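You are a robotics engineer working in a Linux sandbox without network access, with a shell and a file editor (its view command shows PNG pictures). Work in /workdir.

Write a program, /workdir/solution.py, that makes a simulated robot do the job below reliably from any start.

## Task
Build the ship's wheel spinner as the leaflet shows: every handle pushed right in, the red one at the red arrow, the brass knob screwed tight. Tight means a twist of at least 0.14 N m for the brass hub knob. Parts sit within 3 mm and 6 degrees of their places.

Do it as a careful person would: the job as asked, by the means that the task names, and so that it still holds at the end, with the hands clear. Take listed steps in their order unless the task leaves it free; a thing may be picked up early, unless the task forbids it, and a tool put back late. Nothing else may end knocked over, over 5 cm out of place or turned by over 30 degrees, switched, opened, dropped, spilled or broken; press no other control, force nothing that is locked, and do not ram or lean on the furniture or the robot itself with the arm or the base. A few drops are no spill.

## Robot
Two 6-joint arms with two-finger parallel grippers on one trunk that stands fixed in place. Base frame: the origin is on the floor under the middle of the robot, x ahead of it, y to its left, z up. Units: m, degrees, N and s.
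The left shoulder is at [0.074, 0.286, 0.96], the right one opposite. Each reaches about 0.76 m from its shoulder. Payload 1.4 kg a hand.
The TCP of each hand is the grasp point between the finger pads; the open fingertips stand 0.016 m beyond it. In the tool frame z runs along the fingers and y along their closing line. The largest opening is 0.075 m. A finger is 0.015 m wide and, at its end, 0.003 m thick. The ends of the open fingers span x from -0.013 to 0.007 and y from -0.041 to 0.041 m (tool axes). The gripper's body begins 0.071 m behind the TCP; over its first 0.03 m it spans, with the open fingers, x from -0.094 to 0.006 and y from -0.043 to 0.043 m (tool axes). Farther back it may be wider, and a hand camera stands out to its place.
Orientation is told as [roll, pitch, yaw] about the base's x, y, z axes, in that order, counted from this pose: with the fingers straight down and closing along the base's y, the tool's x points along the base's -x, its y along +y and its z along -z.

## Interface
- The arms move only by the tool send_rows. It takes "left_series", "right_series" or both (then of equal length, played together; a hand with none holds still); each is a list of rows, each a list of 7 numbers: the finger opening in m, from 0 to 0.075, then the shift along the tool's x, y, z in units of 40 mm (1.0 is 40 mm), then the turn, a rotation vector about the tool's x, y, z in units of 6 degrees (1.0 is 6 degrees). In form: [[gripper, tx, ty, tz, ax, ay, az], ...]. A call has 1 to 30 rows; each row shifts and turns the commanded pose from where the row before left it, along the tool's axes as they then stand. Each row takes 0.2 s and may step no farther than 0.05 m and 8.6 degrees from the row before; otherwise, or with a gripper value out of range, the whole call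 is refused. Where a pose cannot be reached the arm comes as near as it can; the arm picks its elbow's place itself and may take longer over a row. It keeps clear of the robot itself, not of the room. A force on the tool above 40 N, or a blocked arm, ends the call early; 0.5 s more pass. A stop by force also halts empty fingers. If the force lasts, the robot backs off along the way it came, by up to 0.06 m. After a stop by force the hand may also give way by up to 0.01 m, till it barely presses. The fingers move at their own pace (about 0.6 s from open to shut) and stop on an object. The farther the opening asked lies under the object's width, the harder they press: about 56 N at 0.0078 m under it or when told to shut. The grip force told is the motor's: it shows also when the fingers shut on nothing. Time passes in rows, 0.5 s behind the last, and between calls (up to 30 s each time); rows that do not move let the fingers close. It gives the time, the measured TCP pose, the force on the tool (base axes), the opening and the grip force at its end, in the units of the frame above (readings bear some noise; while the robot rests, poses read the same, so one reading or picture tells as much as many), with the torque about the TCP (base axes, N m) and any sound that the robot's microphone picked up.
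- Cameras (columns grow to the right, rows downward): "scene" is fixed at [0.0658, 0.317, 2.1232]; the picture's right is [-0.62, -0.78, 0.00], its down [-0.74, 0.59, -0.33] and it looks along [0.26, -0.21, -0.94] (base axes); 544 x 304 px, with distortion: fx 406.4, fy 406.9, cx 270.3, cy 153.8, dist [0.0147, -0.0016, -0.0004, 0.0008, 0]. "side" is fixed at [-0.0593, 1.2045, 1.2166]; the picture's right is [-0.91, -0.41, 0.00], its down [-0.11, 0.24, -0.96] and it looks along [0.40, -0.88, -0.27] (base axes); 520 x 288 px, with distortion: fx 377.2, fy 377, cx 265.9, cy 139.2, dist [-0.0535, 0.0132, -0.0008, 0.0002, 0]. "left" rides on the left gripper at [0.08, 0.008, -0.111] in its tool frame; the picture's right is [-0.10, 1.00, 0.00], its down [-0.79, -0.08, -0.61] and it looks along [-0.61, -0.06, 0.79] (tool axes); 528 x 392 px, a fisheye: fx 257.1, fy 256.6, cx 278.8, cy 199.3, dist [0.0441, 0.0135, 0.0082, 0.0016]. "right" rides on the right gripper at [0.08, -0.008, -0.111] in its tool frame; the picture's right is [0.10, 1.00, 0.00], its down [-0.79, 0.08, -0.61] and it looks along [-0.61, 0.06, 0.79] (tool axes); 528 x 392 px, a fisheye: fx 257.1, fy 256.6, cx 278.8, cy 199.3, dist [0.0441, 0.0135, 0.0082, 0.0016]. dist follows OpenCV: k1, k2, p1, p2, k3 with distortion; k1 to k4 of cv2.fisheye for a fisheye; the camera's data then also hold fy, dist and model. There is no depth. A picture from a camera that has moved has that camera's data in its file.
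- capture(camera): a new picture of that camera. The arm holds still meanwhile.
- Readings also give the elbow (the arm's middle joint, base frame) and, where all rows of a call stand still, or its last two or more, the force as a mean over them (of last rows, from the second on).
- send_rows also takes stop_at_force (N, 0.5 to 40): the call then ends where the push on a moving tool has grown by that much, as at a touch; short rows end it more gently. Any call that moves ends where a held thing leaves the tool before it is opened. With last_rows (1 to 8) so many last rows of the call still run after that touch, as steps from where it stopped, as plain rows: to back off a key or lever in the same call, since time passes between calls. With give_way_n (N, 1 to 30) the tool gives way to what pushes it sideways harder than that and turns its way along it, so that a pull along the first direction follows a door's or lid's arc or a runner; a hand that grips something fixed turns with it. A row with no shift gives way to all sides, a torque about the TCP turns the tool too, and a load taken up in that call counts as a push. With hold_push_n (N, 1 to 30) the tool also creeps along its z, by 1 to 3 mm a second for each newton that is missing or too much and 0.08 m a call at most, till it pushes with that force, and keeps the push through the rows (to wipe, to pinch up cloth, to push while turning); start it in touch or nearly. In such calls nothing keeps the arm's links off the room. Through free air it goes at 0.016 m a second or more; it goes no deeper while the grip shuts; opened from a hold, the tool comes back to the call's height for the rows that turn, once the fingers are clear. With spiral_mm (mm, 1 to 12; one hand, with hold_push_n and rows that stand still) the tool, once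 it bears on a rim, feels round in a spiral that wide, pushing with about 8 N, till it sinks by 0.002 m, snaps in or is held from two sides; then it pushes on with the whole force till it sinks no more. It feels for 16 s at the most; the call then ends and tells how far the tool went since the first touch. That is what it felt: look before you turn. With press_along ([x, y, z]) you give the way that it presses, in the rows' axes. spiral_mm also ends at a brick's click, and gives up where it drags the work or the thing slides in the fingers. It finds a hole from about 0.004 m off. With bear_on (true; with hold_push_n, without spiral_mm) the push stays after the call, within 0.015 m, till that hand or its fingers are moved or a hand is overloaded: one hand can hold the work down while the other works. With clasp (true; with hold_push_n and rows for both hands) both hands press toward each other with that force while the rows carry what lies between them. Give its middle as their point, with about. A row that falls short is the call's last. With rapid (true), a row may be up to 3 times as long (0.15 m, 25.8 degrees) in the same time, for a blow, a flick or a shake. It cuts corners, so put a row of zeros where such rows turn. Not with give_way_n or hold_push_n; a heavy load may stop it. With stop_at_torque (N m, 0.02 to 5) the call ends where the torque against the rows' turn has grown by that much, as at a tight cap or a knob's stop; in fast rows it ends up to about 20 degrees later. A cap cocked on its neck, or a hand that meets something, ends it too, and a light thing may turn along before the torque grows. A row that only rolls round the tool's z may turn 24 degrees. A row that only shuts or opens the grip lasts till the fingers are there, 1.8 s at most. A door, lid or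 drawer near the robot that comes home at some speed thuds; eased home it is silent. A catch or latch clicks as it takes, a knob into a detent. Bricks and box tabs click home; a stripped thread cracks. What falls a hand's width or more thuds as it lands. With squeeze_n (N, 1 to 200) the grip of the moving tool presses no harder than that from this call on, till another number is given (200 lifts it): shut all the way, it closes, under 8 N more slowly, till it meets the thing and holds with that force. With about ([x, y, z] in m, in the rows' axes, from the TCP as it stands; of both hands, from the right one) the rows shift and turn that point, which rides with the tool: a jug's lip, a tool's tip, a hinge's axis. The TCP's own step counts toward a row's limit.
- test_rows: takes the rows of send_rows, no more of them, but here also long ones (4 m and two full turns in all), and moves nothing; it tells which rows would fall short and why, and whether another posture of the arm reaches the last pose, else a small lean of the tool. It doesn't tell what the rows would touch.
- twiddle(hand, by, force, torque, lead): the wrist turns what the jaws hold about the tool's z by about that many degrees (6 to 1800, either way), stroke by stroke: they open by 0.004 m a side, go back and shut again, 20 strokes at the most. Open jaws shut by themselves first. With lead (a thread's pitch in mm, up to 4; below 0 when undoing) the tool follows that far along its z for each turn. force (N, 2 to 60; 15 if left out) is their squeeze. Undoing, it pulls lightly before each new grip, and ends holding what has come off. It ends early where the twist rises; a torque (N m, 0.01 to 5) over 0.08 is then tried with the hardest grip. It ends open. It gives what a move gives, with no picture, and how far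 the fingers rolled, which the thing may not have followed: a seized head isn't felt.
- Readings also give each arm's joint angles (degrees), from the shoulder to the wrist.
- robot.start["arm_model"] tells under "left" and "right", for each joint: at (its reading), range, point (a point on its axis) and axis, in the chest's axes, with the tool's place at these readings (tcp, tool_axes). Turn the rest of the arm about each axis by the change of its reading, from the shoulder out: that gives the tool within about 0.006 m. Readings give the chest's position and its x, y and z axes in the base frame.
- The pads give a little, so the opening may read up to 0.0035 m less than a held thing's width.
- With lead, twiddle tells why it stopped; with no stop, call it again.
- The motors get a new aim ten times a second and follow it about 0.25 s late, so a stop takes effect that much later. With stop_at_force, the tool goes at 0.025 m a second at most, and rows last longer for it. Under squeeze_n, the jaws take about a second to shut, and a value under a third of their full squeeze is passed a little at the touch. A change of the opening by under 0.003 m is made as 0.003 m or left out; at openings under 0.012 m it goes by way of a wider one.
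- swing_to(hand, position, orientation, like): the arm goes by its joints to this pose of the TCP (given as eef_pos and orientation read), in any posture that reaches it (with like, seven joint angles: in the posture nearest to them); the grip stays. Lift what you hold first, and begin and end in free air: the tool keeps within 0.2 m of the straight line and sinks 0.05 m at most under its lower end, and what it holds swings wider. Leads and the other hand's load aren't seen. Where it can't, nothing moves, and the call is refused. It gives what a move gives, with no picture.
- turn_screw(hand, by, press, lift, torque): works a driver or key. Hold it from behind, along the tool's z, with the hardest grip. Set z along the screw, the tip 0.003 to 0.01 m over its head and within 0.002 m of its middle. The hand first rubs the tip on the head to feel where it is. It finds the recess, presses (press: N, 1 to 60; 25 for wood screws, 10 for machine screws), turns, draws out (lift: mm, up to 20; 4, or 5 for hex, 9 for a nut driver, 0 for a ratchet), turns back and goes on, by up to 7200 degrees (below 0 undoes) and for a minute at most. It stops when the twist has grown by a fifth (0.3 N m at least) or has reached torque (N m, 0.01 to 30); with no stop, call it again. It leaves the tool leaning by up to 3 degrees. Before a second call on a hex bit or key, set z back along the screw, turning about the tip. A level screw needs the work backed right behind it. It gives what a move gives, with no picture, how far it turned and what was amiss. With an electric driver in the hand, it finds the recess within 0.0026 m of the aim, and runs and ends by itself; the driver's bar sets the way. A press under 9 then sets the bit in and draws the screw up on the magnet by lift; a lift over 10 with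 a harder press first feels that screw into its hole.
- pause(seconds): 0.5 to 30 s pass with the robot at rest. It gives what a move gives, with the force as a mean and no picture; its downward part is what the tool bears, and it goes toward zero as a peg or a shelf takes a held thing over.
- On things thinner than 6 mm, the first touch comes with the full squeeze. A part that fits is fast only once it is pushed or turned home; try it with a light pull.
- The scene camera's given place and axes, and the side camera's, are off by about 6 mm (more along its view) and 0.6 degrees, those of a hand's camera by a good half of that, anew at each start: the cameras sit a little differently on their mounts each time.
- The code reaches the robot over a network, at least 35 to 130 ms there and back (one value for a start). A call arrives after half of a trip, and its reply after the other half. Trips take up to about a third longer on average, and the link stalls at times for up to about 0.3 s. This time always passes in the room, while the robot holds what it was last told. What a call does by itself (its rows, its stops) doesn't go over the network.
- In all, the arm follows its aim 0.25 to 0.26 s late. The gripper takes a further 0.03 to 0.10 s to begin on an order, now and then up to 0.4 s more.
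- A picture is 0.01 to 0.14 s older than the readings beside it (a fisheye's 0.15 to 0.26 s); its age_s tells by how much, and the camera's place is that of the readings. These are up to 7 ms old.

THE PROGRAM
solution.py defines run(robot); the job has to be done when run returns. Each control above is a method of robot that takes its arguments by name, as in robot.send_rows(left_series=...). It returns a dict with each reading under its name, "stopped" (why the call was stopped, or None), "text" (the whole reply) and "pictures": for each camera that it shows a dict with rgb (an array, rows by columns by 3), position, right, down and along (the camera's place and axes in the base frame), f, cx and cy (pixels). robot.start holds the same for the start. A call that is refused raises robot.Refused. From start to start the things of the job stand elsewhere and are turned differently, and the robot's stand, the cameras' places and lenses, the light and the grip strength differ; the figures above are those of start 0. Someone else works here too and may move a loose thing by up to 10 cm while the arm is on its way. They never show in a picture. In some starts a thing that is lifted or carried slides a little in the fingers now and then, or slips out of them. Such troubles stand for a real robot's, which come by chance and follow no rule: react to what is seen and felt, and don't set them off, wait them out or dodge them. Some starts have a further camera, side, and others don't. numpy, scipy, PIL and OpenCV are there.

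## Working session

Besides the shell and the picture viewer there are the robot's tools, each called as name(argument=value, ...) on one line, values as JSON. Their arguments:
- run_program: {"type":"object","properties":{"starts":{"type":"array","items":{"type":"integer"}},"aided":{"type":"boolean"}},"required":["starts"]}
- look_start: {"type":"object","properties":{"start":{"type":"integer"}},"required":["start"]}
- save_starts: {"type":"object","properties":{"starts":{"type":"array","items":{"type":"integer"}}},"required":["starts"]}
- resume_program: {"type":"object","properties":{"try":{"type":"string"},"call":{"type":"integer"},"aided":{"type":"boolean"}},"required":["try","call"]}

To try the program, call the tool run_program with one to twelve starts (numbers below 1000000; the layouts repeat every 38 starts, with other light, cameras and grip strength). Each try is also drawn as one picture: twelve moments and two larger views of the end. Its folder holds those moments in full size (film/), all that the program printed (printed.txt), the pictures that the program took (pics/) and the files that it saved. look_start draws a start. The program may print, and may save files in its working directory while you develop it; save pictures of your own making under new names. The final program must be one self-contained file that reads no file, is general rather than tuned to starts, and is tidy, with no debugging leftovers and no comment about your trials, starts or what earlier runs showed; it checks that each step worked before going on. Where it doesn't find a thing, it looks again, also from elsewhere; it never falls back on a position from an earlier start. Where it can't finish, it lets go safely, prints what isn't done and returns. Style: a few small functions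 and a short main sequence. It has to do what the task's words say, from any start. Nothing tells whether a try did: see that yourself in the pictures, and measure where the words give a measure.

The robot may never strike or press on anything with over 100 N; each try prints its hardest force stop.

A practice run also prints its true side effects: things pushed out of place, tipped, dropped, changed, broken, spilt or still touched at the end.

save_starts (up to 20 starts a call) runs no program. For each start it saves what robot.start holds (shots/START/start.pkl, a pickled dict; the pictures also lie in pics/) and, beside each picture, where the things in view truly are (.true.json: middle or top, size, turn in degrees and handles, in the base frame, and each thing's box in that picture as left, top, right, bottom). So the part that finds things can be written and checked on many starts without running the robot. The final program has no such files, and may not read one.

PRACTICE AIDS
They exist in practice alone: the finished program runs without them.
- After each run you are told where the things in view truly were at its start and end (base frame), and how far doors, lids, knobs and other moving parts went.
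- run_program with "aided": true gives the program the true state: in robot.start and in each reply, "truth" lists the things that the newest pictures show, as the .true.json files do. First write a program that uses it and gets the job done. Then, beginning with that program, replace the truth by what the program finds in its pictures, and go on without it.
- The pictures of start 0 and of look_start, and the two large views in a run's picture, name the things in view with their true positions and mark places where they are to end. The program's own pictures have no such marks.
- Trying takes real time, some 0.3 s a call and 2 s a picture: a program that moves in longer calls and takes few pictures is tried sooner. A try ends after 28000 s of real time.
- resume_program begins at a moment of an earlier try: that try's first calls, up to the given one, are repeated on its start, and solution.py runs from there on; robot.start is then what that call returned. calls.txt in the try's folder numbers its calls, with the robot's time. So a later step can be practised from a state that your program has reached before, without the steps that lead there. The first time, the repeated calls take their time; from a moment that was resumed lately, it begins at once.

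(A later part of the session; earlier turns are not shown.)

```bash
cd /workdir; mkdir -p v; cat > up.py <<'E'
import sys, cv2
# usage: up.py in out scale [x0 y0 x1 y1]
im=cv2.imread(sys.argv[1]); s=float(sys.argv[3])
if len(sys.argv)>4:
    x0,y0,x1,y1=map(int,sys.argv[4:8]); im=im[y0:y1,x0:x1]
cv2.imwrite(sys.argv[2],cv2.resize(im,None,fx=s,fy=s,interpolation=cv2.INTER_CUBIC))
E
python3 up.py shots/0/pics/000_scene.png v/a.png 5 90 10 360 280
python3 up.py shots/0/pics/000_side.png v/b.png 6 130 80 340 250
python3 - <<'E'
import json,glob
for s in range(38):
    T={}
    for f in glob.glob(f'shots/{s}/pics/*.true.json'):
        for t in json.load(open(f))['things']:
            T[(t['name'],tuple(t['centre']))]=t
    print(s)
    for k in sorted(T): 
        t=T[k]
        if 'handle' in k[0] and 'board' not in k[0] and 'red' not in k[0] and s>3: continue
        print('   ',t['name'],t['centre'],t['size'],t['yaw'],t['tilt'],t['foot_top_z'])
E
```

```text
0
    brass hub knob [0.625, -0.181, 0.781] [0.032, 0.032, 0.025] -116.0 0 [0.769, 0.794]
    handle board [0.512, -0.215, 0.773] [0.27, 0.24, 0.027] -90.0 0 [0.76, 0.787]
    numbered spinner base [0.515, 0.097, 0.797] [0.224, 0.224, 0.075] -84.0 0 [0.76, 0.835]
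    red wheel handle [0.49, -0.277, 0.788] [0.018, 0.018, 0.062] 172.0 90 [0.779, 0.797]
    ship wheel [0.475, 0.397, 0.78] [0.172, 0.172, 0.022] -86.0 0 [0.769, 0.791]
    wheel handle [0.432, -0.277, 0.788] [0.018, 0.018, 0.062] 172.0 90 [0.779, 0.797]
    wheel handle [0.432, -0.152, 0.788] [0.018, 0.018, 0.062] 172.0 90 [0.779, 0.797]
    wheel handle [0.49, -0.152, 0.788] [0.018, 0.018, 0.062] 172.0 90 [0.779, 0.797]
    wheel handle [0.548, -0.277, 0.788] [0.018, 0.018, 0.062] 172.0 90 [0.779, 0.797]
    wheel handle [0.548, -0.152, 0.788] [0.018, 0.018, 0.062] 172.0 90 [0.779, 0.797]
1
    brass hub knob [0.576, -0.082, 0.781] [0.032, 0.032, 0.025] -64.0 0 [0.769, 0.794]
    handle board [0.462, -0.115, 0.773] [0.27, 0.24, 0.027] -90.0 0 [0.76, 0.787]
    numbered spinner base [0.43, 0.209, 0.797] [0.224, 0.224, 0.075] -91.0 0 [0.76, 0.835]
    red wheel handle [0.44, -0.177, 0.788] [0.018, 0.018, 0.062] 172.0 90 [0.779, 0.797]
    ship wheel [0.389, 0.553, 0.78] [0.172, 0.172, 0.022] 153.0 0 [0.769, 0.791]
    side plate [0.43, -0.54, 0.77] [0.2, 0.197, 0.02] -90.0 0 [0.76, 0.78]
    wheel handle [0.382, -0.177, 0.788] [0.018, 0.018, 0.062] 172.0 90 [0.779, 0.797]
    wheel handle [0.382, -0.052, 0.788] [0.018, 0.018, 0.062] 172.0 90 [0.779, 0.797]
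    wheel handle [0.44, -0.052, 0.788] [0.018, 0.018, 0.062] 172.0 90 [0.779, 0.797]
    wheel handle [0.498, -0.177, 0.788] [0.018, 0.018, 0.062] 172.0 90 [0.779, 0.797]
    wheel handle [0.498, -0.052, 0.788] [0.018, 0.018, 0.062] 172.0 90 [0.779, 0.797]
2
    brass hub knob [0.6, -0.222, 0.781] [0.032, 0.032, 0.025] -91.0 0 [0.769, 0.794]
    handle board [0.512, -0.251, 0.773] [0.27, 0.24, 0.027] -91.0 0 [0.76, 0.787]
    numbered spinner base [0.474, 0.085, 0.797] [0.224, 0.224, 0.075] -113.0 0 [0.76, 0.835]
    red wheel handle [0.489, -0.312, 0.788] [0.018, 0.018, 0.062] 171.0 90 [0.779, 0.797]
    ship wheel [0.468, 0.477, 0.78] [0.172, 0.172, 0.022] -25.0 0 [0.769, 0.791]
    side plate [0.48, -0.64, 0.77] [0.2, 0.197, 0.02] -90.0 0 [0.76, 0.78]
    wheel handle [0.431, -0.311, 0.788] [0.018, 0.018, 0.062] 171.0 90 [0.779, 0.797]
    wheel handle [0.433, -0.186, 0.788] [0.018, 0.018, 0.062] 171.0 90 [0.779, 0.797]
    wheel handle [0.491, -0.187, 0.788] [0.018, 0.018, 0.062] 171.0 90 [0.779, 0.797]
    wheel handle [0.547, -0.313, 0.788] [0.018, 0.018, 0.062] 171.0 90 [0.779, 0.797]
    wheel handle [0.549, -0.188, 0.788] [0.018, 0.018, 0.062] 171.0 90 [0.779, 0.797]
3
    brass hub knob [0.515, -0.19, 0.781] [0.032, 0.032, 0.025] 177.0 0 [0.769, 0.794]
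    handle board [0.412, -0.215, 0.773] [0.27, 0.24, 0.027] -90.0 0 [0.76, 0.787]
    numbered spinner base [0.371, 0.093, 0.797] [0.224, 0.224, 0.075] 130.0 0 [0.76, 0.835]
    red wheel handle [0.39, -0.277, 0.788] [0.018, 0.018, 0.062] 172.0 90 [0.779, 0.797]
    ship wheel [0.37, 0.449, 0.78] [0.172, 0.172, 0.022] 156.0 0 [0.769, 0.791]
    spinner leaflet [0.67, 0.08, 0.893] [0.42, 0.193, 0.265] -90.0 0 [0.76, 1.025]
    striped menu card [0.627, -0.354, 0.799] [0.175, 0.1, 0.001] -121.0 51 [0.76, 0.838]
    wheel board [0.412, 0.415, 0.771] [0.27, 0.24, 0.023] -90.0 0 [0.76, 0.783]
    wheel handle [0.332, -0.277, 0.788] [0.018, 0.018, 0.062] 172.0 90 [0.779, 0.797]
    wheel handle [0.332, -0.152, 0.788] [0.018, 0.018, 0.062] 172.0 90 [0.779, 0.797]
    wheel handle [0.39, -0.152, 0.788] [0.018, 0.018, 0.062] 172.0 90 [0.779, 0.797]
    wheel handle [0.448, -0.277, 0.788] [0.018, 0.018, 0.062] 172.0 90 [0.779, 0.797]
    wheel handle [0.448, -0.152, 0.788] [0.018, 0.018, 0.062] 172.0 90 [0.779, 0.797]
    wrapped lifebuoy biscuit [0.644, -0.487, 0.831] [0.104, 0.08, 0.018] -119.0 0 [0.822, 0.84]
    wrapped lifebuoy biscuit [0.645, -0.486, 0.813] [0.104, 0.08, 0.018] -122.0 0 [0.804, 0.822]
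    wrapped whale biscuit [0.704, -0.385, 0.831] [0.104, 0.08, 0.018] -119.0 0 [0.822, 0.84]
4
    brass hub knob [0.575, -0.12, 0.781] [0.032, 0.032, 0.025] -45.0 0 [0.769, 0.794]
    handle board [0.462, -0.165, 0.773] [0.27, 0.24, 0.027] -90.0 0 [0.76, 0.787]
    numbered spinner base [0.44, 0.158, 0.797] [0.224, 0.224, 0.075] 17.0 0 [0.76, 0.835]
    red wheel handle [0.44, -0.227, 0.788] [0.018, 0.018, 0.062] 172.0 90 [0.779, 0.797]
    ship wheel [0.422, 0.471, 0.78] [0.172, 0.172, 0.022] 130.0 0 [0.769, 0.791]
5
    brass hub knob [0.572, -0.132, 0.781] [0.032, 0.032, 0.025] -174.0 0 [0.769, 0.794]
    handle board [0.465, -0.167, 0.773] [0.27, 0.24, 0.027] -89.0 0 [0.76, 0.787]
    numbered spinner base [0.463, 0.124, 0.797] [0.224, 0.224, 0.075] -85.0 0 [0.76, 0.835]
    red wheel handle [0.444, -0.229, 0.788] [0.018, 0.018, 0.062] 173.0 90 [0.779, 0.797]
    ship wheel [0.453, 0.481, 0.78] [0.172, 0.172, 0.022] 60.0 0 [0.769, 0.791]
6
    brass hub knob [0.587, -0.191, 0.781] [0.032, 0.032, 0.025] 95.0 0 [0.769, 0.794]
    handle board [0.502, -0.243, 0.773] [0.27, 0.24, 0.027] -85.0 0 [0.76, 0.787]
    numbered spinner base [0.546, 0.034, 0.797] [0.224, 0.224, 0.075] -179.0 0 [0.76, 0.835]
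    red wheel handle [0.485, -0.306, 0.788] [0.018, 0.018, 0.062] 177.0 90 [0.779, 0.797]
    ship wheel [0.49, 0.29, 0.78] [0.172, 0.172, 0.022] -3.0 0 [0.769, 0.791]
    side plate [0.48, -0.69, 0.77] [0.2, 0.197, 0.02] -90.0 0 [0.76, 0.78]
7
    brass hub knob [0.605, -0.157, 0.781] [0.032, 0.032, 0.025] -90.0 0 [0.769, 0.794]
    handle board [0.517, -0.187, 0.773] [0.27, 0.24, 0.027] -90.0 0 [0.76, 0.787]
    numbered spinner base [0.491, 0.169, 0.797] [0.224, 0.224, 0.075] -87.0 0 [0.76, 0.835]
    red wheel handle [0.494, -0.248, 0.788] [0.018, 0.018, 0.062] 172.0 90 [0.779, 0.797]
    ship wheel [0.443, 0.462, 0.78] [0.172, 0.172, 0.022] 170.0 0 [0.769, 0.791]
    side plate [0.48, -0.59, 0.77] [0.2, 0.197, 0.02] -90.0 0 [0.76, 0.78]
8
    brass hub knob [0.525, -0.061, 0.781] [0.032, 0.032, 0.025] -89.0 0 [0.769, 0.794]
    handle board [0.438, -0.093, 0.773] [0.27, 0.24, 0.027] -89.0 0 [0.76, 0.787]
    numbered spinner base [0.415, 0.215, 0.797] [0.224, 0.224, 0.075] 93.0 0 [0.76, 0.835]
    red wheel handle [0.417, -0.155, 0.788] [0.018, 0.018, 0.062] 173.0 90 [0.779, 0.797]
    ship wheel [0.453, 0.556, 0.78] [0.172, 0.172, 0.022] 61.0 0 [0.769, 0.791]
    side plate [0.43, -0.49, 0.77] [0.2, 0.197, 0.02] -90.0 0 [0.76, 0.78]
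    spinner leaflet [0.72, 0.23, 0.893] [0.42, 0.193, 0.265] -90.0 0 [0.76, 1.025]
    striped menu card [0.677, -0.204, 0.799] [0.175, 0.1, 0.001] -121.0 51 [0.76, 0.838]
    wheel board [0.453, 0.556, 0.771] [0.27, 0.24, 0.023] -89.0 0 [0.76, 0.783]
9
    brass hub knob [0.546, -0.106, 0.781] [0.032, 0.032, 0.025] -86.0 0 [0.769, 0.794]
    handle board [0.46, -0.142, 0.773] [0.27, 0.24, 0.027] -86.0 0 [0.76, 0.787]
    numbered spinner base [0.456, 0.154, 0.797] [0.224, 0.224, 0.075] 9.0 0 [0.76, 0.835]
    red wheel handle [0.442, -0.205, 0.788] [0.018, 0.018, 0.062] 176.0 90 [0.779, 0.797]
    ship wheel [0.392, 0.525, 0.78] [0.172, 0.172, 0.022] -95.0 0 [0.769, 0.791]
    side plate [0.43, -0.59, 0.77] [0.2, 0.197, 0.02] -90.0 0 [0.76, 0.78]
    spinner leaflet [0.72, 0.13, 0.893] [0.42, 0.193, 0.265] -90.0 0 [0.76, 1.025]
    wheel board [0.447, 0.45, 0.771] [0.27, 0.24, 0.023] -90.0 0 [0.76, 0.783]
10
    brass hub knob [0.588, -0.087, 0.781] [0.032, 0.032, 0.025] -92.0 0 [0.769, 0.794]
    handle board [0.499, -0.114, 0.773] [0.27, 0.24, 0.027] -92.0 0 [0.76, 0.787]
    numbered spinner base [0.538, 0.197, 0.797] [0.224, 0.224, 0.075] -92.0 0 [0.76, 0.835]
    red wheel handle [0.475, -0.175, 0.788] [0.018, 0.018, 0.062] 170.0 90 [0.779, 0.797]
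    ship wheel [0.494, 0.567, 0.78] [0.172, 0.172, 0.022] 3.0 0 [0.769, 0.791]
    side plate [0.48, -0.54, 0.77] [0.2, 0.197, 0.02] -90.0 0 [0.76, 0.78]
11
    brass hub knob [0.573, -0.065, 0.781] [0.032, 0.032, 0.025] -58.0 0 [0.769, 0.794]
    handle board [0.463, -0.111, 0.773] [0.27, 0.24, 0.027] -91.0 0 [0.76, 0.787]
    numbered spinner base [0.468, 0.177, 0.797] [0.224, 0.224, 0.075] -92.0 0 [0.76, 0.835]
    red wheel handle [0.439, -0.172, 0.788] [0.018, 0.018, 0.062] 171.0 90 [0.779, 0.797]
    ship wheel [0.408, 0.424, 0.78] [0.172, 0.172, 0.022] 89.0 0 [0.769, 0.791]
    spinner leaflet [0.72, 0.18, 0.893] [0.42, 0.193, 0.265] -90.0 0 [0.76, 1.025]
    striped menu card [0.677, -0.254, 0.799] [0.175, 0.1, 0.001] -121.0 51 [0.76, 0.838]
12
    brass hub knob [0.541, -0.23, 0.781] [0.032, 0.032, 0.025] -88.0 0 [0.769, 0.794]
    handle board [0.454, -0.263, 0.773] [0.27, 0.24, 0.027] -88.0 0 [0.76, 0.787]
    numbered spinner base [0.42, 0.055, 0.797] [0.224, 0.224, 0.075] 109.0 0 [0.76, 0.835]
    red wheel handle [0.434, -0.325, 0.788] [0.018, 0.018, 0.062] 174.0 90 [0.779, 0.797]
    ship wheel [0.393, 0.468, 0.78] [0.172, 0.172, 0.022] -153.0 0 [0.769, 0.791]
    striped menu card [0.677, -0.354, 0.799] [0.175, 0.1, 0.001] -121.0 51 [0.76, 0.838]
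13
    brass hub knob [0.584, -0.175, 0.781] [0.032, 0.032, 0.025] -85.0 0 [0.769, 0.794]
    handle board [0.499, -0.211, 0.773] [0.27, 0.24, 0.027] -85.0 0 [0.76, 0.787]
    numbered spinner base [0.514, 0.115, 0.797] [0.224, 0.224, 0.075] -80.0 0 [0.76, 0.835]
    red wheel handle [0.482, -0.275, 0.788] [0.018, 0.018, 0.062] 177.0 90 [0.779, 0.797]
    ship wheel [0.441, 0.46, 0.78] [0.172, 0.172, 0.022] -115.0 0 [0.769, 0.791]
    side plate [0.48, -0.59, 0.77] [0.2, 0.197, 0.02] -90.0 0 [0.76, 0.78]
    wheel board [0.491, 0.452, 0.771] [0.27, 0.24, 0.023] -89.0 0 [0.76, 0.783]
14
    brass hub knob [0.606, -0.155, 0.781] [0.032, 0.032, 0.025] -90.0 0 [0.769, 0.794]
    handle board [0.518, -0.185, 0.773] [0.27, 0.24, 0.027] -90.0 0 [0.76, 0.787]
    numbered spinner base [0.488, 0.138, 0.797] [0.224, 0.224, 0.075] 153.0 0 [0.76, 0.835]
    red wheel handle [0.496, -0.247, 0.788] [0.018, 0.018, 0.062] 172.0 90 [0.779, 0.797]
    ship wheel [0.47, 0.423, 0.78] [0.172, 0.172, 0.022] 70.0 0 [0.769, 0.791]
    side plate [0.48, -0.59, 0.77] [0.2, 0.197, 0.02] -90.0 0 [0.76, 0.78]
15
    brass hub knob [0.586, -0.279, 0.781] [0.032, 0.032, 0.025] -90.0 0 [0.769, 0.794]
    handle board [0.498, -0.308, 0.773] [0.27, 0.24, 0.027] -90.0 0 [0.76, 0.787]
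    numbered spinner base [0.513, 0.004, 0.797] [0.224, 0.224, 0.075] -81.0 0 [0.76, 0.835]
    red wheel handle [0.475, -0.37, 0.788] [0.018, 0.018, 0.062] 172.0 90 [0.779, 0.797]
    ship wheel [0.433, 0.298, 0.78] [0.172, 0.172, 0.022] 25.0 0 [0.769, 0.791]
16
    brass hub knob [0.54, -0.119, 0.781] [0.032, 0.032, 0.025] 76.0 0 [0.769, 0.794]
    handle board [0.459, -0.168, 0.773] [0.27, 0.24, 0.027] -89.0 0 [0.76, 0.787]
    numbered spinner base [0.446, 0.123, 0.797] [0.224, 0.224, 0.075] -173.0 0 [0.76, 0.835]
    red wheel handle [0.438, -0.23, 0.788] [0.018, 0.018, 0.062] 173.0 90 [0.779, 0.797]
    ship wheel [0.419, 0.48, 0.78] [0.172, 0.172, 0.022] -22.0 0 [0.769, 0.791]
    spinner leaflet [0.72, 0.13, 0.893] [0.42, 0.193, 0.265] -90.0 0 [0.76, 1.025]
    wheel board [0.444, 0.447, 0.771] [0.27, 0.24, 0.023] -93.0 0 [0.76, 0.783]
17
    brass hub knob [0.519, -0.187, 0.781] [0.032, 0.032, 0.025] 149.0 0 [0.769, 0.794]
    handle board [0.407, -0.224, 0.773] [0.27, 0.24, 0.027] -91.0 0 [0.76, 0.787]
    numbered spinner base [0.421, 0.109, 0.797] [0.224, 0.224, 0.075] -101.0 0 [0.76, 0.835]
    red wheel handle [0.384, -0.286, 0.788] [0.018, 0.018, 0.062] 171.0 90 [0.779, 0.797]
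    ship wheel [0.368, 0.418, 0.78] [0.172, 0.172, 0.022] 19.0 0 [0.769, 0.791]
    spinner leaflet [0.67, 0.08, 0.893] [0.42, 0.193, 0.265] -90.0 0 [0.76, 1.025]
    striped menu card [0.627, -0.354, 0.799] [0.175, 0.1, 0.001] -121.0 51 [0.76, 0.838]
    wrapped lifebuoy biscuit [0.644, -0.487, 0.831] [0.104, 0.08, 0.018] -119.0 0 [0.822, 0.84]
    wrapped whale biscuit [0.704, -0.385, 0.813] [0.104, 0.08, 0.018] -119.0 0 [0.804, 0.822]
    wrapped whale biscuit [0.704, -0.385, 0.831] [0.104, 0.08, 0.018] -119.0 0 [0.822, 0.84]
18
    brass hub knob [0.571, -0.111, 0.781] [0.032, 0.032, 0.025] -152.0 0 [0.769, 0.794]
    handle board [0.456, -0.147, 0.773] [0.27, 0.24, 0.027] -95.0 0 [0.76, 0.787]
    numbered spinner base [0.492, 0.181, 0.797] [0.224, 0.224, 0.075] -88.0 0 [0.76, 0.835]
    red wheel handle [0.429, -0.207, 0.788] [0.018, 0.018, 0.062] 167.0 90 [0.779, 0.797]
    ship wheel [0.39, 0.545, 0.78] [0.172, 0.172, 0.022] 113.0 0 [0.769, 0.791]
    side plate [0.43, -0.54, 0.77] [0.2, 0.197, 0.02] -90.0 0 [0.76, 0.78]
    wheel board [0.449, 0.474, 0.771] [0.27, 0.24, 0.023] -94.0 0 [0.76, 0.783]
19
    brass hub knob [0.556, -0.12, 0.781] [0.032, 0.032, 0.025] -157.0 0 [0.769, 0.794]
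    handle board [0.451, -0.176, 0.773] [0.27, 0.24, 0.027] -86.0 0 [0.76, 0.787]
    numbered spinner base [0.433, 0.148, 0.797] [0.224, 0.224, 0.075] -92.0 0 [0.76, 0.835]
    red wheel handle [0.433, -0.239, 0.788] [0.018, 0.018, 0.062] 176.0 90 [0.779, 0.797]
    ship wheel [0.423, 0.51, 0.78] [0.172, 0.172, 0.022] 167.0 0 [0.769, 0.791]
    side plate [0.43, -0.59, 0.77] [0.2, 0.197, 0.02] -90.0 0 [0.76, 0.78]
    spinner leaflet [0.72, 0.13, 0.893] [0.42, 0.193, 0.265] -90.0 0 [0.76, 1.025]
20
    brass hub knob [0.575, -0.055, 0.781] [0.032, 0.032, 0.025] -34.0 0 [0.769, 0.794]
    handle board [0.462, -0.118, 0.773] [0.27, 0.24, 0.027] -88.0 0 [0.76, 0.787]
    numbered spinner base [0.467, 0.203, 0.797] [0.224, 0.224, 0.075] 105.0 0 [0.76, 0.835]
    red wheel handle [0.442, -0.18, 0.788] [0.018, 0.018, 0.062] 174.0 90 [0.779, 0.797]
    ship wheel [0.418, 0.477, 0.78] [0.172, 0.172, 0.022] 60.0 0 [0.769, 0.791]
    side plate [0.43, -0.54, 0.77] [0.2, 0.197, 0.02] -90.0 0 [0.76, 0.78]
    spinner leaflet [0.72, 0.18, 0.893] [0.42, 0.193, 0.265] -90.0 0 [0.76, 1.025]
21
    brass hub knob [0.476, -0.183, 0.781] [0.032, 0.032, 0.025] 97.0 0 [0.769, 0.794]
    handle board [0.396, -0.224, 0.773] [0.27, 0.24, 0.027] -89.0 0 [0.76, 0.787]
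    numbered spinner base [0.413, 0.088, 0.797] [0.224, 0.224, 0.075] -106.0 0 [0.76, 0.835]
    red wheel handle [0.375, -0.286, 0.788] [0.018, 0.018, 0.062] 173.0 90 [0.779, 0.797]
    ship wheel [0.377, 0.425, 0.78] [0.172, 0.172, 0.022] 178.0 0 [0.769, 0.791]
    spinner leaflet [0.67, 0.08, 0.893] [0.42, 0.193, 0.265] -90.0 0 [0.76, 1.025]
    striped menu card [0.627, -0.354, 0.799] [0.175, 0.1, 0.001] -121.0 51 [0.76, 0.838]
    wheel board [0.404, 0.413, 0.771] [0.27, 0.24, 0.023] -86.0 0 [0.76, 0.783]
    wrapped lifebuoy biscuit [0.644, -0.487, 0.831] [0.104, 0.08, 0.018] -119.0 0 [0.822, 0.84]
22
    brass hub knob [0.497, -0.254, 0.781] [0.032, 0.032, 0.025] -89.0 0 [0.769, 0.794]
    handle board [0.41, -0.285, 0.773] [0.27, 0.24, 0.027] -89.0 0 [0.76, 0.787]
    numbered spinner base [0.405, 0.017, 0.797] [0.224, 0.224, 0.075] 172.0 0 [0.76, 0.835]
    red wheel handle [0.389, -0.348, 0.788] [0.018, 0.018, 0.062] 173.0 90 [0.779, 0.797]
    ship wheel [0.392, 0.268, 0.78] [0.172, 0.172, 0.022] 180.0 0 [0.769, 0.791]
    spinner leaflet [0.67, 0.03, 0.893] [0.42, 0.193, 0.265] -90.0 0 [0.76, 1.025]
    striped menu card [0.627, -0.404, 0.799] [0.175, 0.1, 0.001] -121.0 51 [0.76, 0.838]
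    wheel board [0.401, 0.364, 0.771] [0.27, 0.24, 0.023] -92.0 0 [0.76, 0.783]
23
    brass hub knob [0.539, -0.188, 0.781] [0.032, 0.032, 0.025] -92.0 0 [0.769, 0.794]
    handle board [0.45, -0.214, 0.773] [0.27, 0.24, 0.027] -92.0 0 [0.76, 0.787]
    numbered spinner base [0.44, 0.078, 0.797] [0.224, 0.224, 0.075] -4.0 0 [0.76, 0.835]
    red wheel handle [0.425, -0.275, 0.788] [0.018, 0.018, 0.062] 170.0 90 [0.779, 0.797]
    ship wheel [0.452, 0.441, 0.78] [0.172, 0.172, 0.022] 56.0 0 [0.769, 0.791]
    striped menu card [0.677, -0.304, 0.799] [0.175, 0.1, 0.001] -121.0 51 [0.76, 0.838]
24
    brass hub knob [0.553, -0.115, 0.781] [0.032, 0.032, 0.025] -91.0 0 [0.769, 0.794]
    handle board [0.465, -0.143, 0.773] [0.27, 0.24, 0.027] -91.0 0 [0.76, 0.787]
    numbered spinner base [0.458, 0.174, 0.797] [0.224, 0.224, 0.075] 90.0 0 [0.76, 0.835]
    red wheel handle [0.441, -0.204, 0.788] [0.018, 0.018, 0.062] 171.0 90 [0.779, 0.797]
    ship wheel [0.413, 0.483, 0.78] [0.172, 0.172, 0.022] 133.0 0 [0.769, 0.791]
    side plate [0.43, -0.54, 0.77] [0.2, 0.197, 0.02] -90.0 0 [0.76, 0.78]
    spinner leaflet [0.72, 0.18, 0.893] [0.42, 0.193, 0.265] -90.0 0 [0.76, 1.025]
25
    brass hub knob [0.517, -0.277, 0.781] [0.032, 0.032, 0.025] 150.0 0 [0.769, 0.794]
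    handle board [0.419, -0.305, 0.773] [0.27, 0.24, 0.027] -90.0 0 [0.76, 0.787]
    numbered spinner base [0.399, 0.057, 0.797] [0.224, 0.224, 0.075] 178.0 0 [0.76, 0.835]
    red wheel handle [0.397, -0.367, 0.788] [0.018, 0.018, 0.062] 172.0 90 [0.779, 0.797]
    ship wheel [0.366, 0.318, 0.78] [0.172, 0.172, 0.022] -165.0 0 [0.769, 0.791]
    spinner leaflet [0.67, 0.03, 0.893] [0.42, 0.193, 0.265] -90.0 0 [0.76, 1.025]
    striped menu card [0.627, -0.404, 0.799] [0.175, 0.1, 0.001] -121.0 51 [0.76, 0.838]
    wheel board [0.392, 0.357, 0.771] [0.27, 0.24, 0.023] -89.0 0 [0.76, 0.783]
26
    brass hub knob [0.484, -0.264, 0.781] [0.032, 0.032, 0.025] -78.0 0 [0.769, 0.794]
    handle board [0.403, -0.294, 0.773] [0.27, 0.24, 0.027] -95.0 0 [0.76, 0.787]
    numbered spinner base [0.396, 0.038, 0.797] [0.224, 0.224, 0.075] -91.0 0 [0.76, 0.835]
    red wheel handle [0.375, -0.353, 0.788] [0.018, 0.018, 0.062] 167.0 90 [0.779, 0.797]
    ship wheel [0.36, 0.334, 0.78] [0.172, 0.172, 0.022] -22.0 0 [0.769, 0.791]
    side plate [0.38, -0.69, 0.77] [0.2, 0.197, 0.02] -90.0 0 [0.76, 0.78]
    spinner leaflet [0.67, 0.03, 0.893] [0.42, 0.193, 0.265] -90.0 0 [0.76, 1.025]
    striped menu card [0.627, -0.404, 0.799] [0.175, 0.1, 0.001] -121.0 51 [0.76, 0.838]
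    wheel board [0.398, 0.339, 0.771] [0.27, 0.24, 0.023] -90.0 0 [0.76, 0.783]
    wrapped lifebuoy biscuit [0.644, -0.537, 0.831] [0.104, 0.08, 0.018] -119.0 0 [0.822, 0.84]
    wrapped lifebuoy biscuit [0.645, -0.536, 0.813] [0.104, 0.08, 0.018] -122.0 0 [0.804, 0.822]
27
    brass hub knob [0.619, -0.154, 0.781] [0.032, 0.032, 0.025] -111.0 0 [0.769, 0.794]
    handle board [0.509, -0.188, 0.773] [0.27, 0.24, 0.027] -88.0 0 [0.76, 0.787]
    numbered spinner base [0.521, 0.112, 0.797] [0.224, 0.224, 0.075] -88.0 0 [0.76, 0.835]
    red wheel handle [0.49, -0.251, 0.788] [0.018, 0.018, 0.062] 174.0 90 [0.779, 0.797]
    ship wheel [0.467, 0.367, 0.78] [0.172, 0.172, 0.022] -113.0 0 [0.769, 0.791]
28
    brass hub knob [0.546, -0.162, 0.781] [0.032, 0.032, 0.025] -95.0 0 [0.769, 0.794]
    handle board [0.456, -0.185, 0.773] [0.27, 0.24, 0.027] -95.0 0 [0.76, 0.787]
    numbered spinner base [0.467, 0.137, 0.797] [0.224, 0.224, 0.075] 107.0 0 [0.76, 0.835]
    red wheel handle [0.429, -0.244, 0.788] [0.018, 0.018, 0.062] 167.0 90 [0.779, 0.797]
    ship wheel [0.46, 0.463, 0.78] [0.172, 0.172, 0.022] 60.0 0 [0.769, 0.791]
    side plate [0.43, -0.59, 0.77] [0.2, 0.197, 0.02] -90.0 0 [0.76, 0.78]
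    spinner leaflet [0.72, 0.13, 0.893] [0.42, 0.193, 0.265] -90.0 0 [0.76, 1.025]
    wheel board [0.46, 0.463, 0.771] [0.27, 0.24, 0.023] -90.0 0 [0.76, 0.783]
29
    brass hub knob [0.533, -0.165, 0.781] [0.032, 0.032, 0.025] -88.0 0 [0.769, 0.794]
    handle board [0.446, -0.198, 0.773] [0.27, 0.24, 0.027] -88.0 0 [0.76, 0.787]
    numbered spinner base [0.428, 0.126, 0.797] [0.224, 0.224, 0.075] 2.0 0 [0.76, 0.835]
    red wheel handle [0.426, -0.26, 0.788] [0.018, 0.018, 0.062] 174.0 90 [0.779, 0.797]
    ship wheel [0.394, 0.465, 0.78] [0.172, 0.172, 0.022] -127.0 0 [0.769, 0.791]
    side plate [0.43, -0.59, 0.77] [0.2, 0.197, 0.02] -90.0 0 [0.76, 0.78]
30
    brass hub knob [0.549, -0.155, 0.781] [0.032, 0.032, 0.025] -89.0 0 [0.769, 0.794]
    handle board [0.462, -0.187, 0.773] [0.27, 0.24, 0.027] -89.0 0 [0.76, 0.787]
    numbered spinner base [0.467, 0.125, 0.797] [0.224, 0.224, 0.075] -102.0 0 [0.76, 0.835]
    red wheel handle [0.441, -0.249, 0.788] [0.018, 0.018, 0.062] 173.0 90 [0.779, 0.797]
    ship wheel [0.405, 0.495, 0.78] [0.172, 0.172, 0.022] 45.0 0 [0.769, 0.791]
    side plate [0.43, -0.59, 0.77] [0.2, 0.197, 0.02] -90.0 0 [0.76, 0.78]
    spinner leaflet [0.72, 0.13, 0.893] [0.42, 0.193, 0.265] -90.0 0 [0.76, 1.025]
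    wheel board [0.454, 0.467, 0.771] [0.27, 0.24, 0.023] -87.0 0 [0.76, 0.783]
31
    brass hub knob [0.532, -0.163, 0.781] [0.032, 0.032, 0.025] -91.0 0 [0.769, 0.794]
    handle board [0.443, -0.192, 0.773] [0.27, 0.24, 0.027] -91.0 0 [0.76, 0.787]
    numbered spinner base [0.447, 0.14, 0.797] [0.224, 0.224, 0.075] -78.0 0 [0.76, 0.835]
    red wheel handle [0.421, -0.254, 0.788] [0.018, 0.018, 0.062] 171.0 90 [0.779, 0.797]
    ship wheel [0.44, 0.444, 0.78] [0.172, 0.172, 0.022] 60.0 0 [0.769, 0.791]
    side plate [0.43, -0.59, 0.77] [0.2, 0.197, 0.02] -90.0 0 [0.76, 0.78]
32
    brass hub knob [0.579, -0.128, 0.781] [0.032, 0.032, 0.025] 87.0 0 [0.769, 0.794]
    handle board [0.462, -0.165, 0.773] [0.27, 0.24, 0.027] -90.0 0 [0.76, 0.787]
    numbered spinner base [0.478, 0.166, 0.797] [0.224, 0.224, 0.075] 99.0 0 [0.76, 0.835]
    red wheel handle [0.44, -0.227, 0.788] [0.018, 0.018, 0.062] 172.0 90 [0.779, 0.797]
    ship wheel [0.398, 0.533, 0.78] [0.172, 0.172, 0.022] -39.0 0 [0.769, 0.791]
    side plate [0.43, -0.59, 0.77] [0.2, 0.197, 0.02] -90.0 0 [0.76, 0.78]
    spinner leaflet [0.72, 0.13, 0.893] [0.42, 0.193, 0.265] -90.0 0 [0.76, 1.025]
    wheel board [0.462, 0.465, 0.771] [0.27, 0.24, 0.023] -90.0 0 [0.76, 0.783]
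33
    brass hub knob [0.595, -0.085, 0.781] [0.032, 0.032, 0.025] -88.0 0 [0.769, 0.794]
    handle board [0.508, -0.119, 0.773] [0.27, 0.24, 0.027] -88.0 0 [0.76, 0.787]
    numbered spinner base [0.507, 0.186, 0.797] [0.224, 0.224, 0.075] 79.0 0 [0.76, 0.835]
    red wheel handle [0.489, -0.181, 0.788] [0.018, 0.018, 0.062] 174.0 90 [0.779, 0.797]
    ship wheel [0.465, 0.521, 0.78] [0.172, 0.172, 0.022] -90.0 0 [0.769, 0.791]
34
    brass hub knob [0.588, -0.194, 0.781] [0.032, 0.032, 0.025] -84.0 0 [0.769, 0.794]
    handle board [0.504, -0.234, 0.773] [0.27, 0.24, 0.027] -84.0 0 [0.76, 0.787]
    numbered spinner base [0.519, 0.057, 0.797] [0.224, 0.224, 0.075] -99.0 0 [0.76, 0.835]
    red wheel handle [0.489, -0.298, 0.788] [0.018, 0.018, 0.062] 178.0 90 [0.779, 0.797]
    ship wheel [0.444, 0.421, 0.78] [0.172, 0.172, 0.022] -63.0 0 [0.769, 0.791]
    side plate [0.48, -0.64, 0.77] [0.2, 0.197, 0.02] -90.0 0 [0.76, 0.78]
35
    brass hub knob [0.595, -0.096, 0.781] [0.032, 0.032, 0.025] -90.0 0 [0.769, 0.794]
    handle board [0.507, -0.126, 0.773] [0.27, 0.24, 0.027] -90.0 0 [0.76, 0.787]
    numbered spinner base [0.518, 0.183, 0.797] [0.224, 0.224, 0.075] -96.0 0 [0.76, 0.835]
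    red wheel handle [0.485, -0.187, 0.788] [0.018, 0.018, 0.062] 172.0 90 [0.779, 0.797]
    ship wheel [0.494, 0.539, 0.78] [0.172, 0.172, 0.022] 60.0 0 [0.769, 0.791]
    side plate [0.48, -0.54, 0.77] [0.2, 0.197, 0.02] -90.0 0 [0.76, 0.78]
36
    brass hub knob [0.594, -0.142, 0.781] [0.032, 0.032, 0.025] -90.0 0 [0.769, 0.794]
    numbered spinner base [0.491, 0.129, 0.797] [0.224, 0.224, 0.075] 86.0 0 [0.76, 0.835]
    red wheel handle [0.483, -0.234, 0.788] [0.018, 0.018, 0.062] 172.0 90 [0.779, 0.797]
    ship wheel [0.499, 0.42, 0.78] [0.172, 0.172, 0.022] 54.0 0 [0.769, 0.791]
    side plate [0.48, -0.64, 0.77] [0.2, 0.197, 0.02] -90.0 0 [0.76, 0.78]
37
    brass hub knob [0.546, -0.196, 0.781] [0.032, 0.032, 0.025] -60.0 0 [0.769, 0.794]
    handle board [0.453, -0.207, 0.773] [0.27, 0.24, 0.027] -96.0 0 [0.76, 0.787]
    numbered spinner base [0.457, 0.101, 0.797] [0.224, 0.224, 0.075] -90.0 0 [0.76, 0.835]
    red wheel handle [0.425, -0.266, 0.788] [0.018, 0.018, 0.062] 166.0 90 [0.779, 0.797]
    ship wheel [0.445, 0.439, 0.78] [0.172, 0.172, 0.022] 57.0 0 [0.769, 0.791]
    striped menu card [0.677, -0.354, 0.799] [0.175, 0.1, 0.001] -121.0 51 [0.76, 0.838]
```

View /workdir/v/a.png

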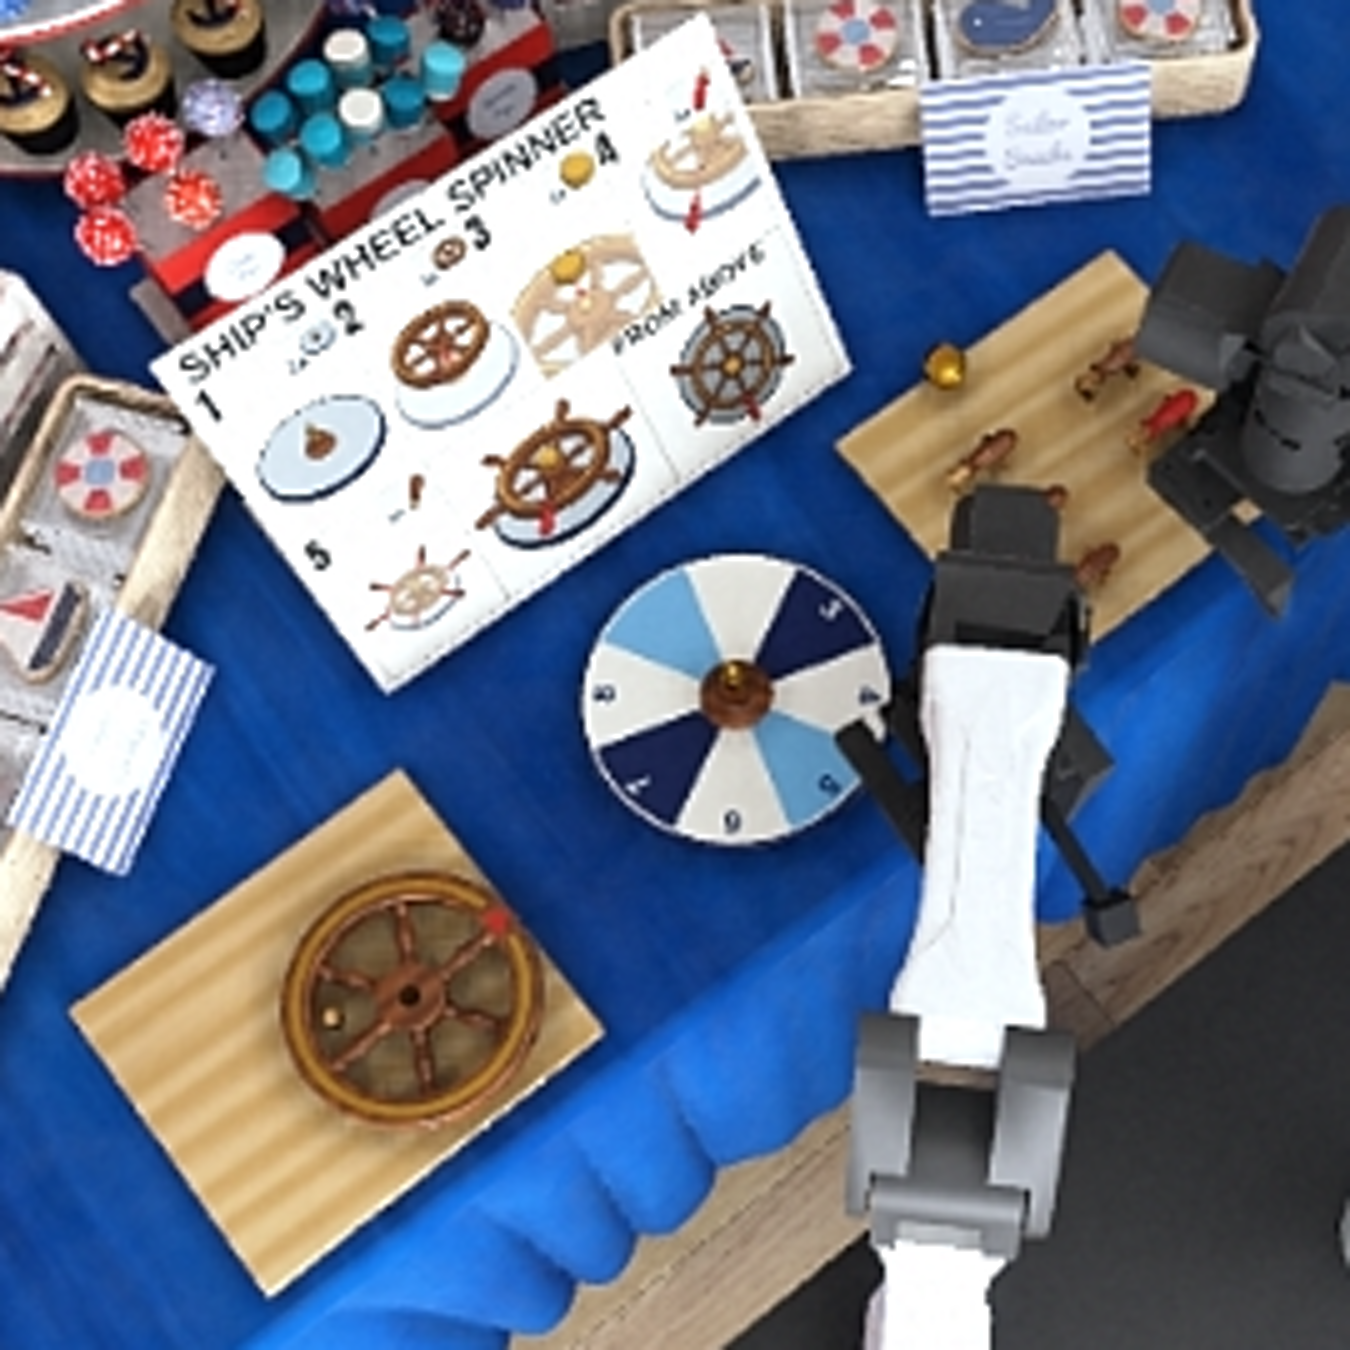

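View /workdir/v/b.png

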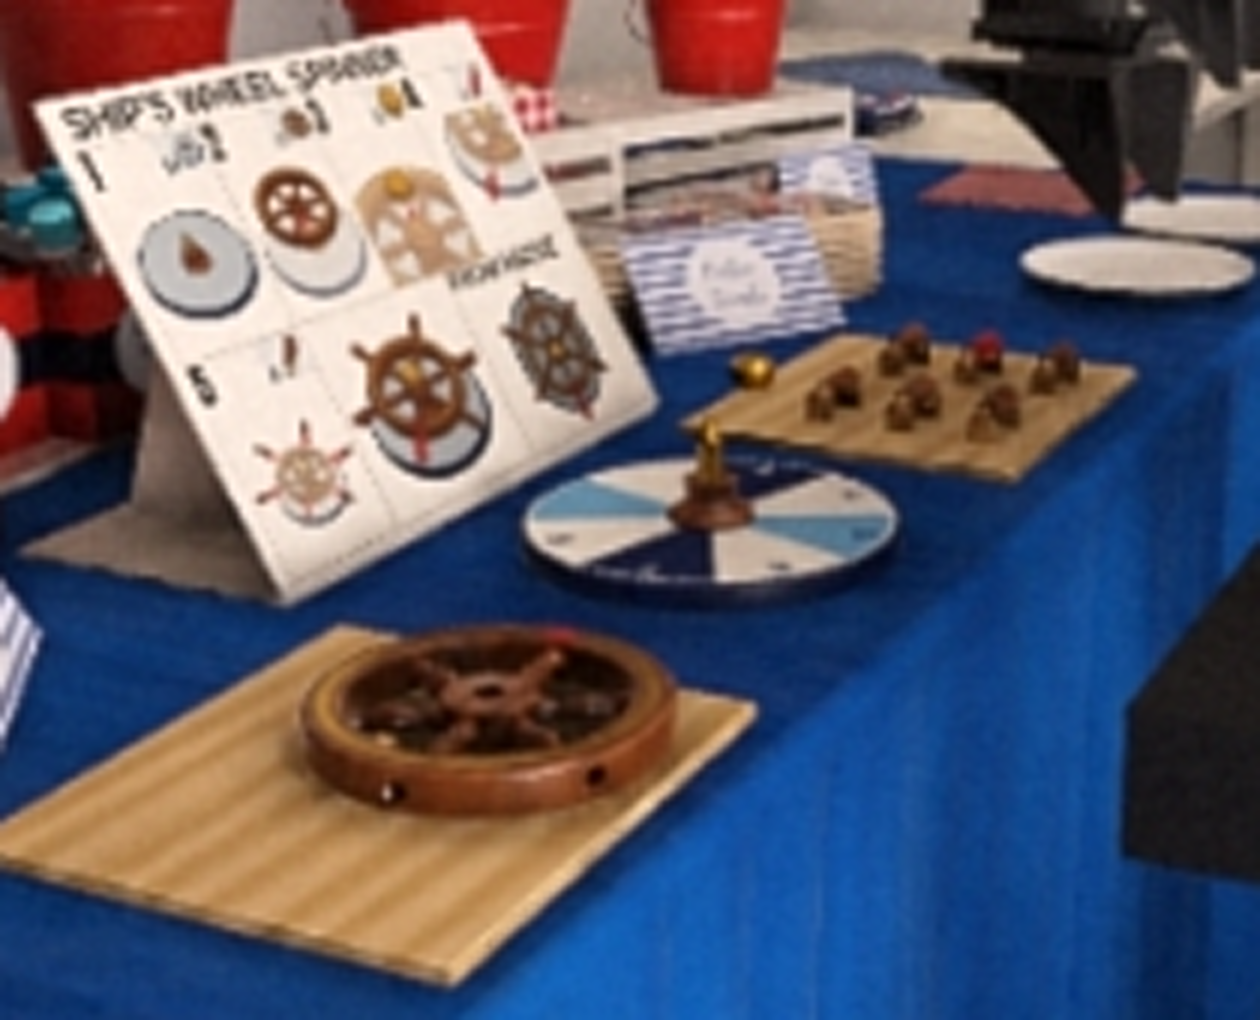

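look_start(start=3)

```text
time_s: 0.0
left_eef_pos: [0.2662, 0.065, 0.9922]
left_orientation: [0.0, -0.3, -0.3]
left_wrist_force: [0.2, -0.7, -0.1]
left_torque: [-0.01, -0.03, -0.01]
left_gripper_width: 0.0751
left_gripper_force: 0.2
left_joint angles: [43.3, 15.6, 0.0, 84.0, 80.2, 90.2, 43.0]
left_elbow: [0.1261, 0.2381, 1.214]
right_eef_pos: [0.3284, -0.261, 1.021]
right_orientation: [0.3, 0.0, 0.2]
right_wrist_force: [-0.8, 0.5, -0.5]
right_torque: [0.02, 0.03, 0.02]
right_gripper_width: 0.0751
right_gripper_force: 0.2
right_joint angles: [7.0, 10.0, 0.0, 84.4, 85.6, 89.7, 6.7]
right_elbow: [0.1249, -0.2921, 1.2201]
chest position: [-0.0, -0.0001, 0.9601]
chest axes: [[1.0, 0.0, 0.0], [0.0, 1.0, 0.0], [0.0, 0.0, 1.0]]
pictures: runs/003_start3/pics/000_scene.png, runs/003_start3/pics/000_right.png, runs/003_start3/pics/000_left.png, runs/003_start3/pics/000_side.png
```

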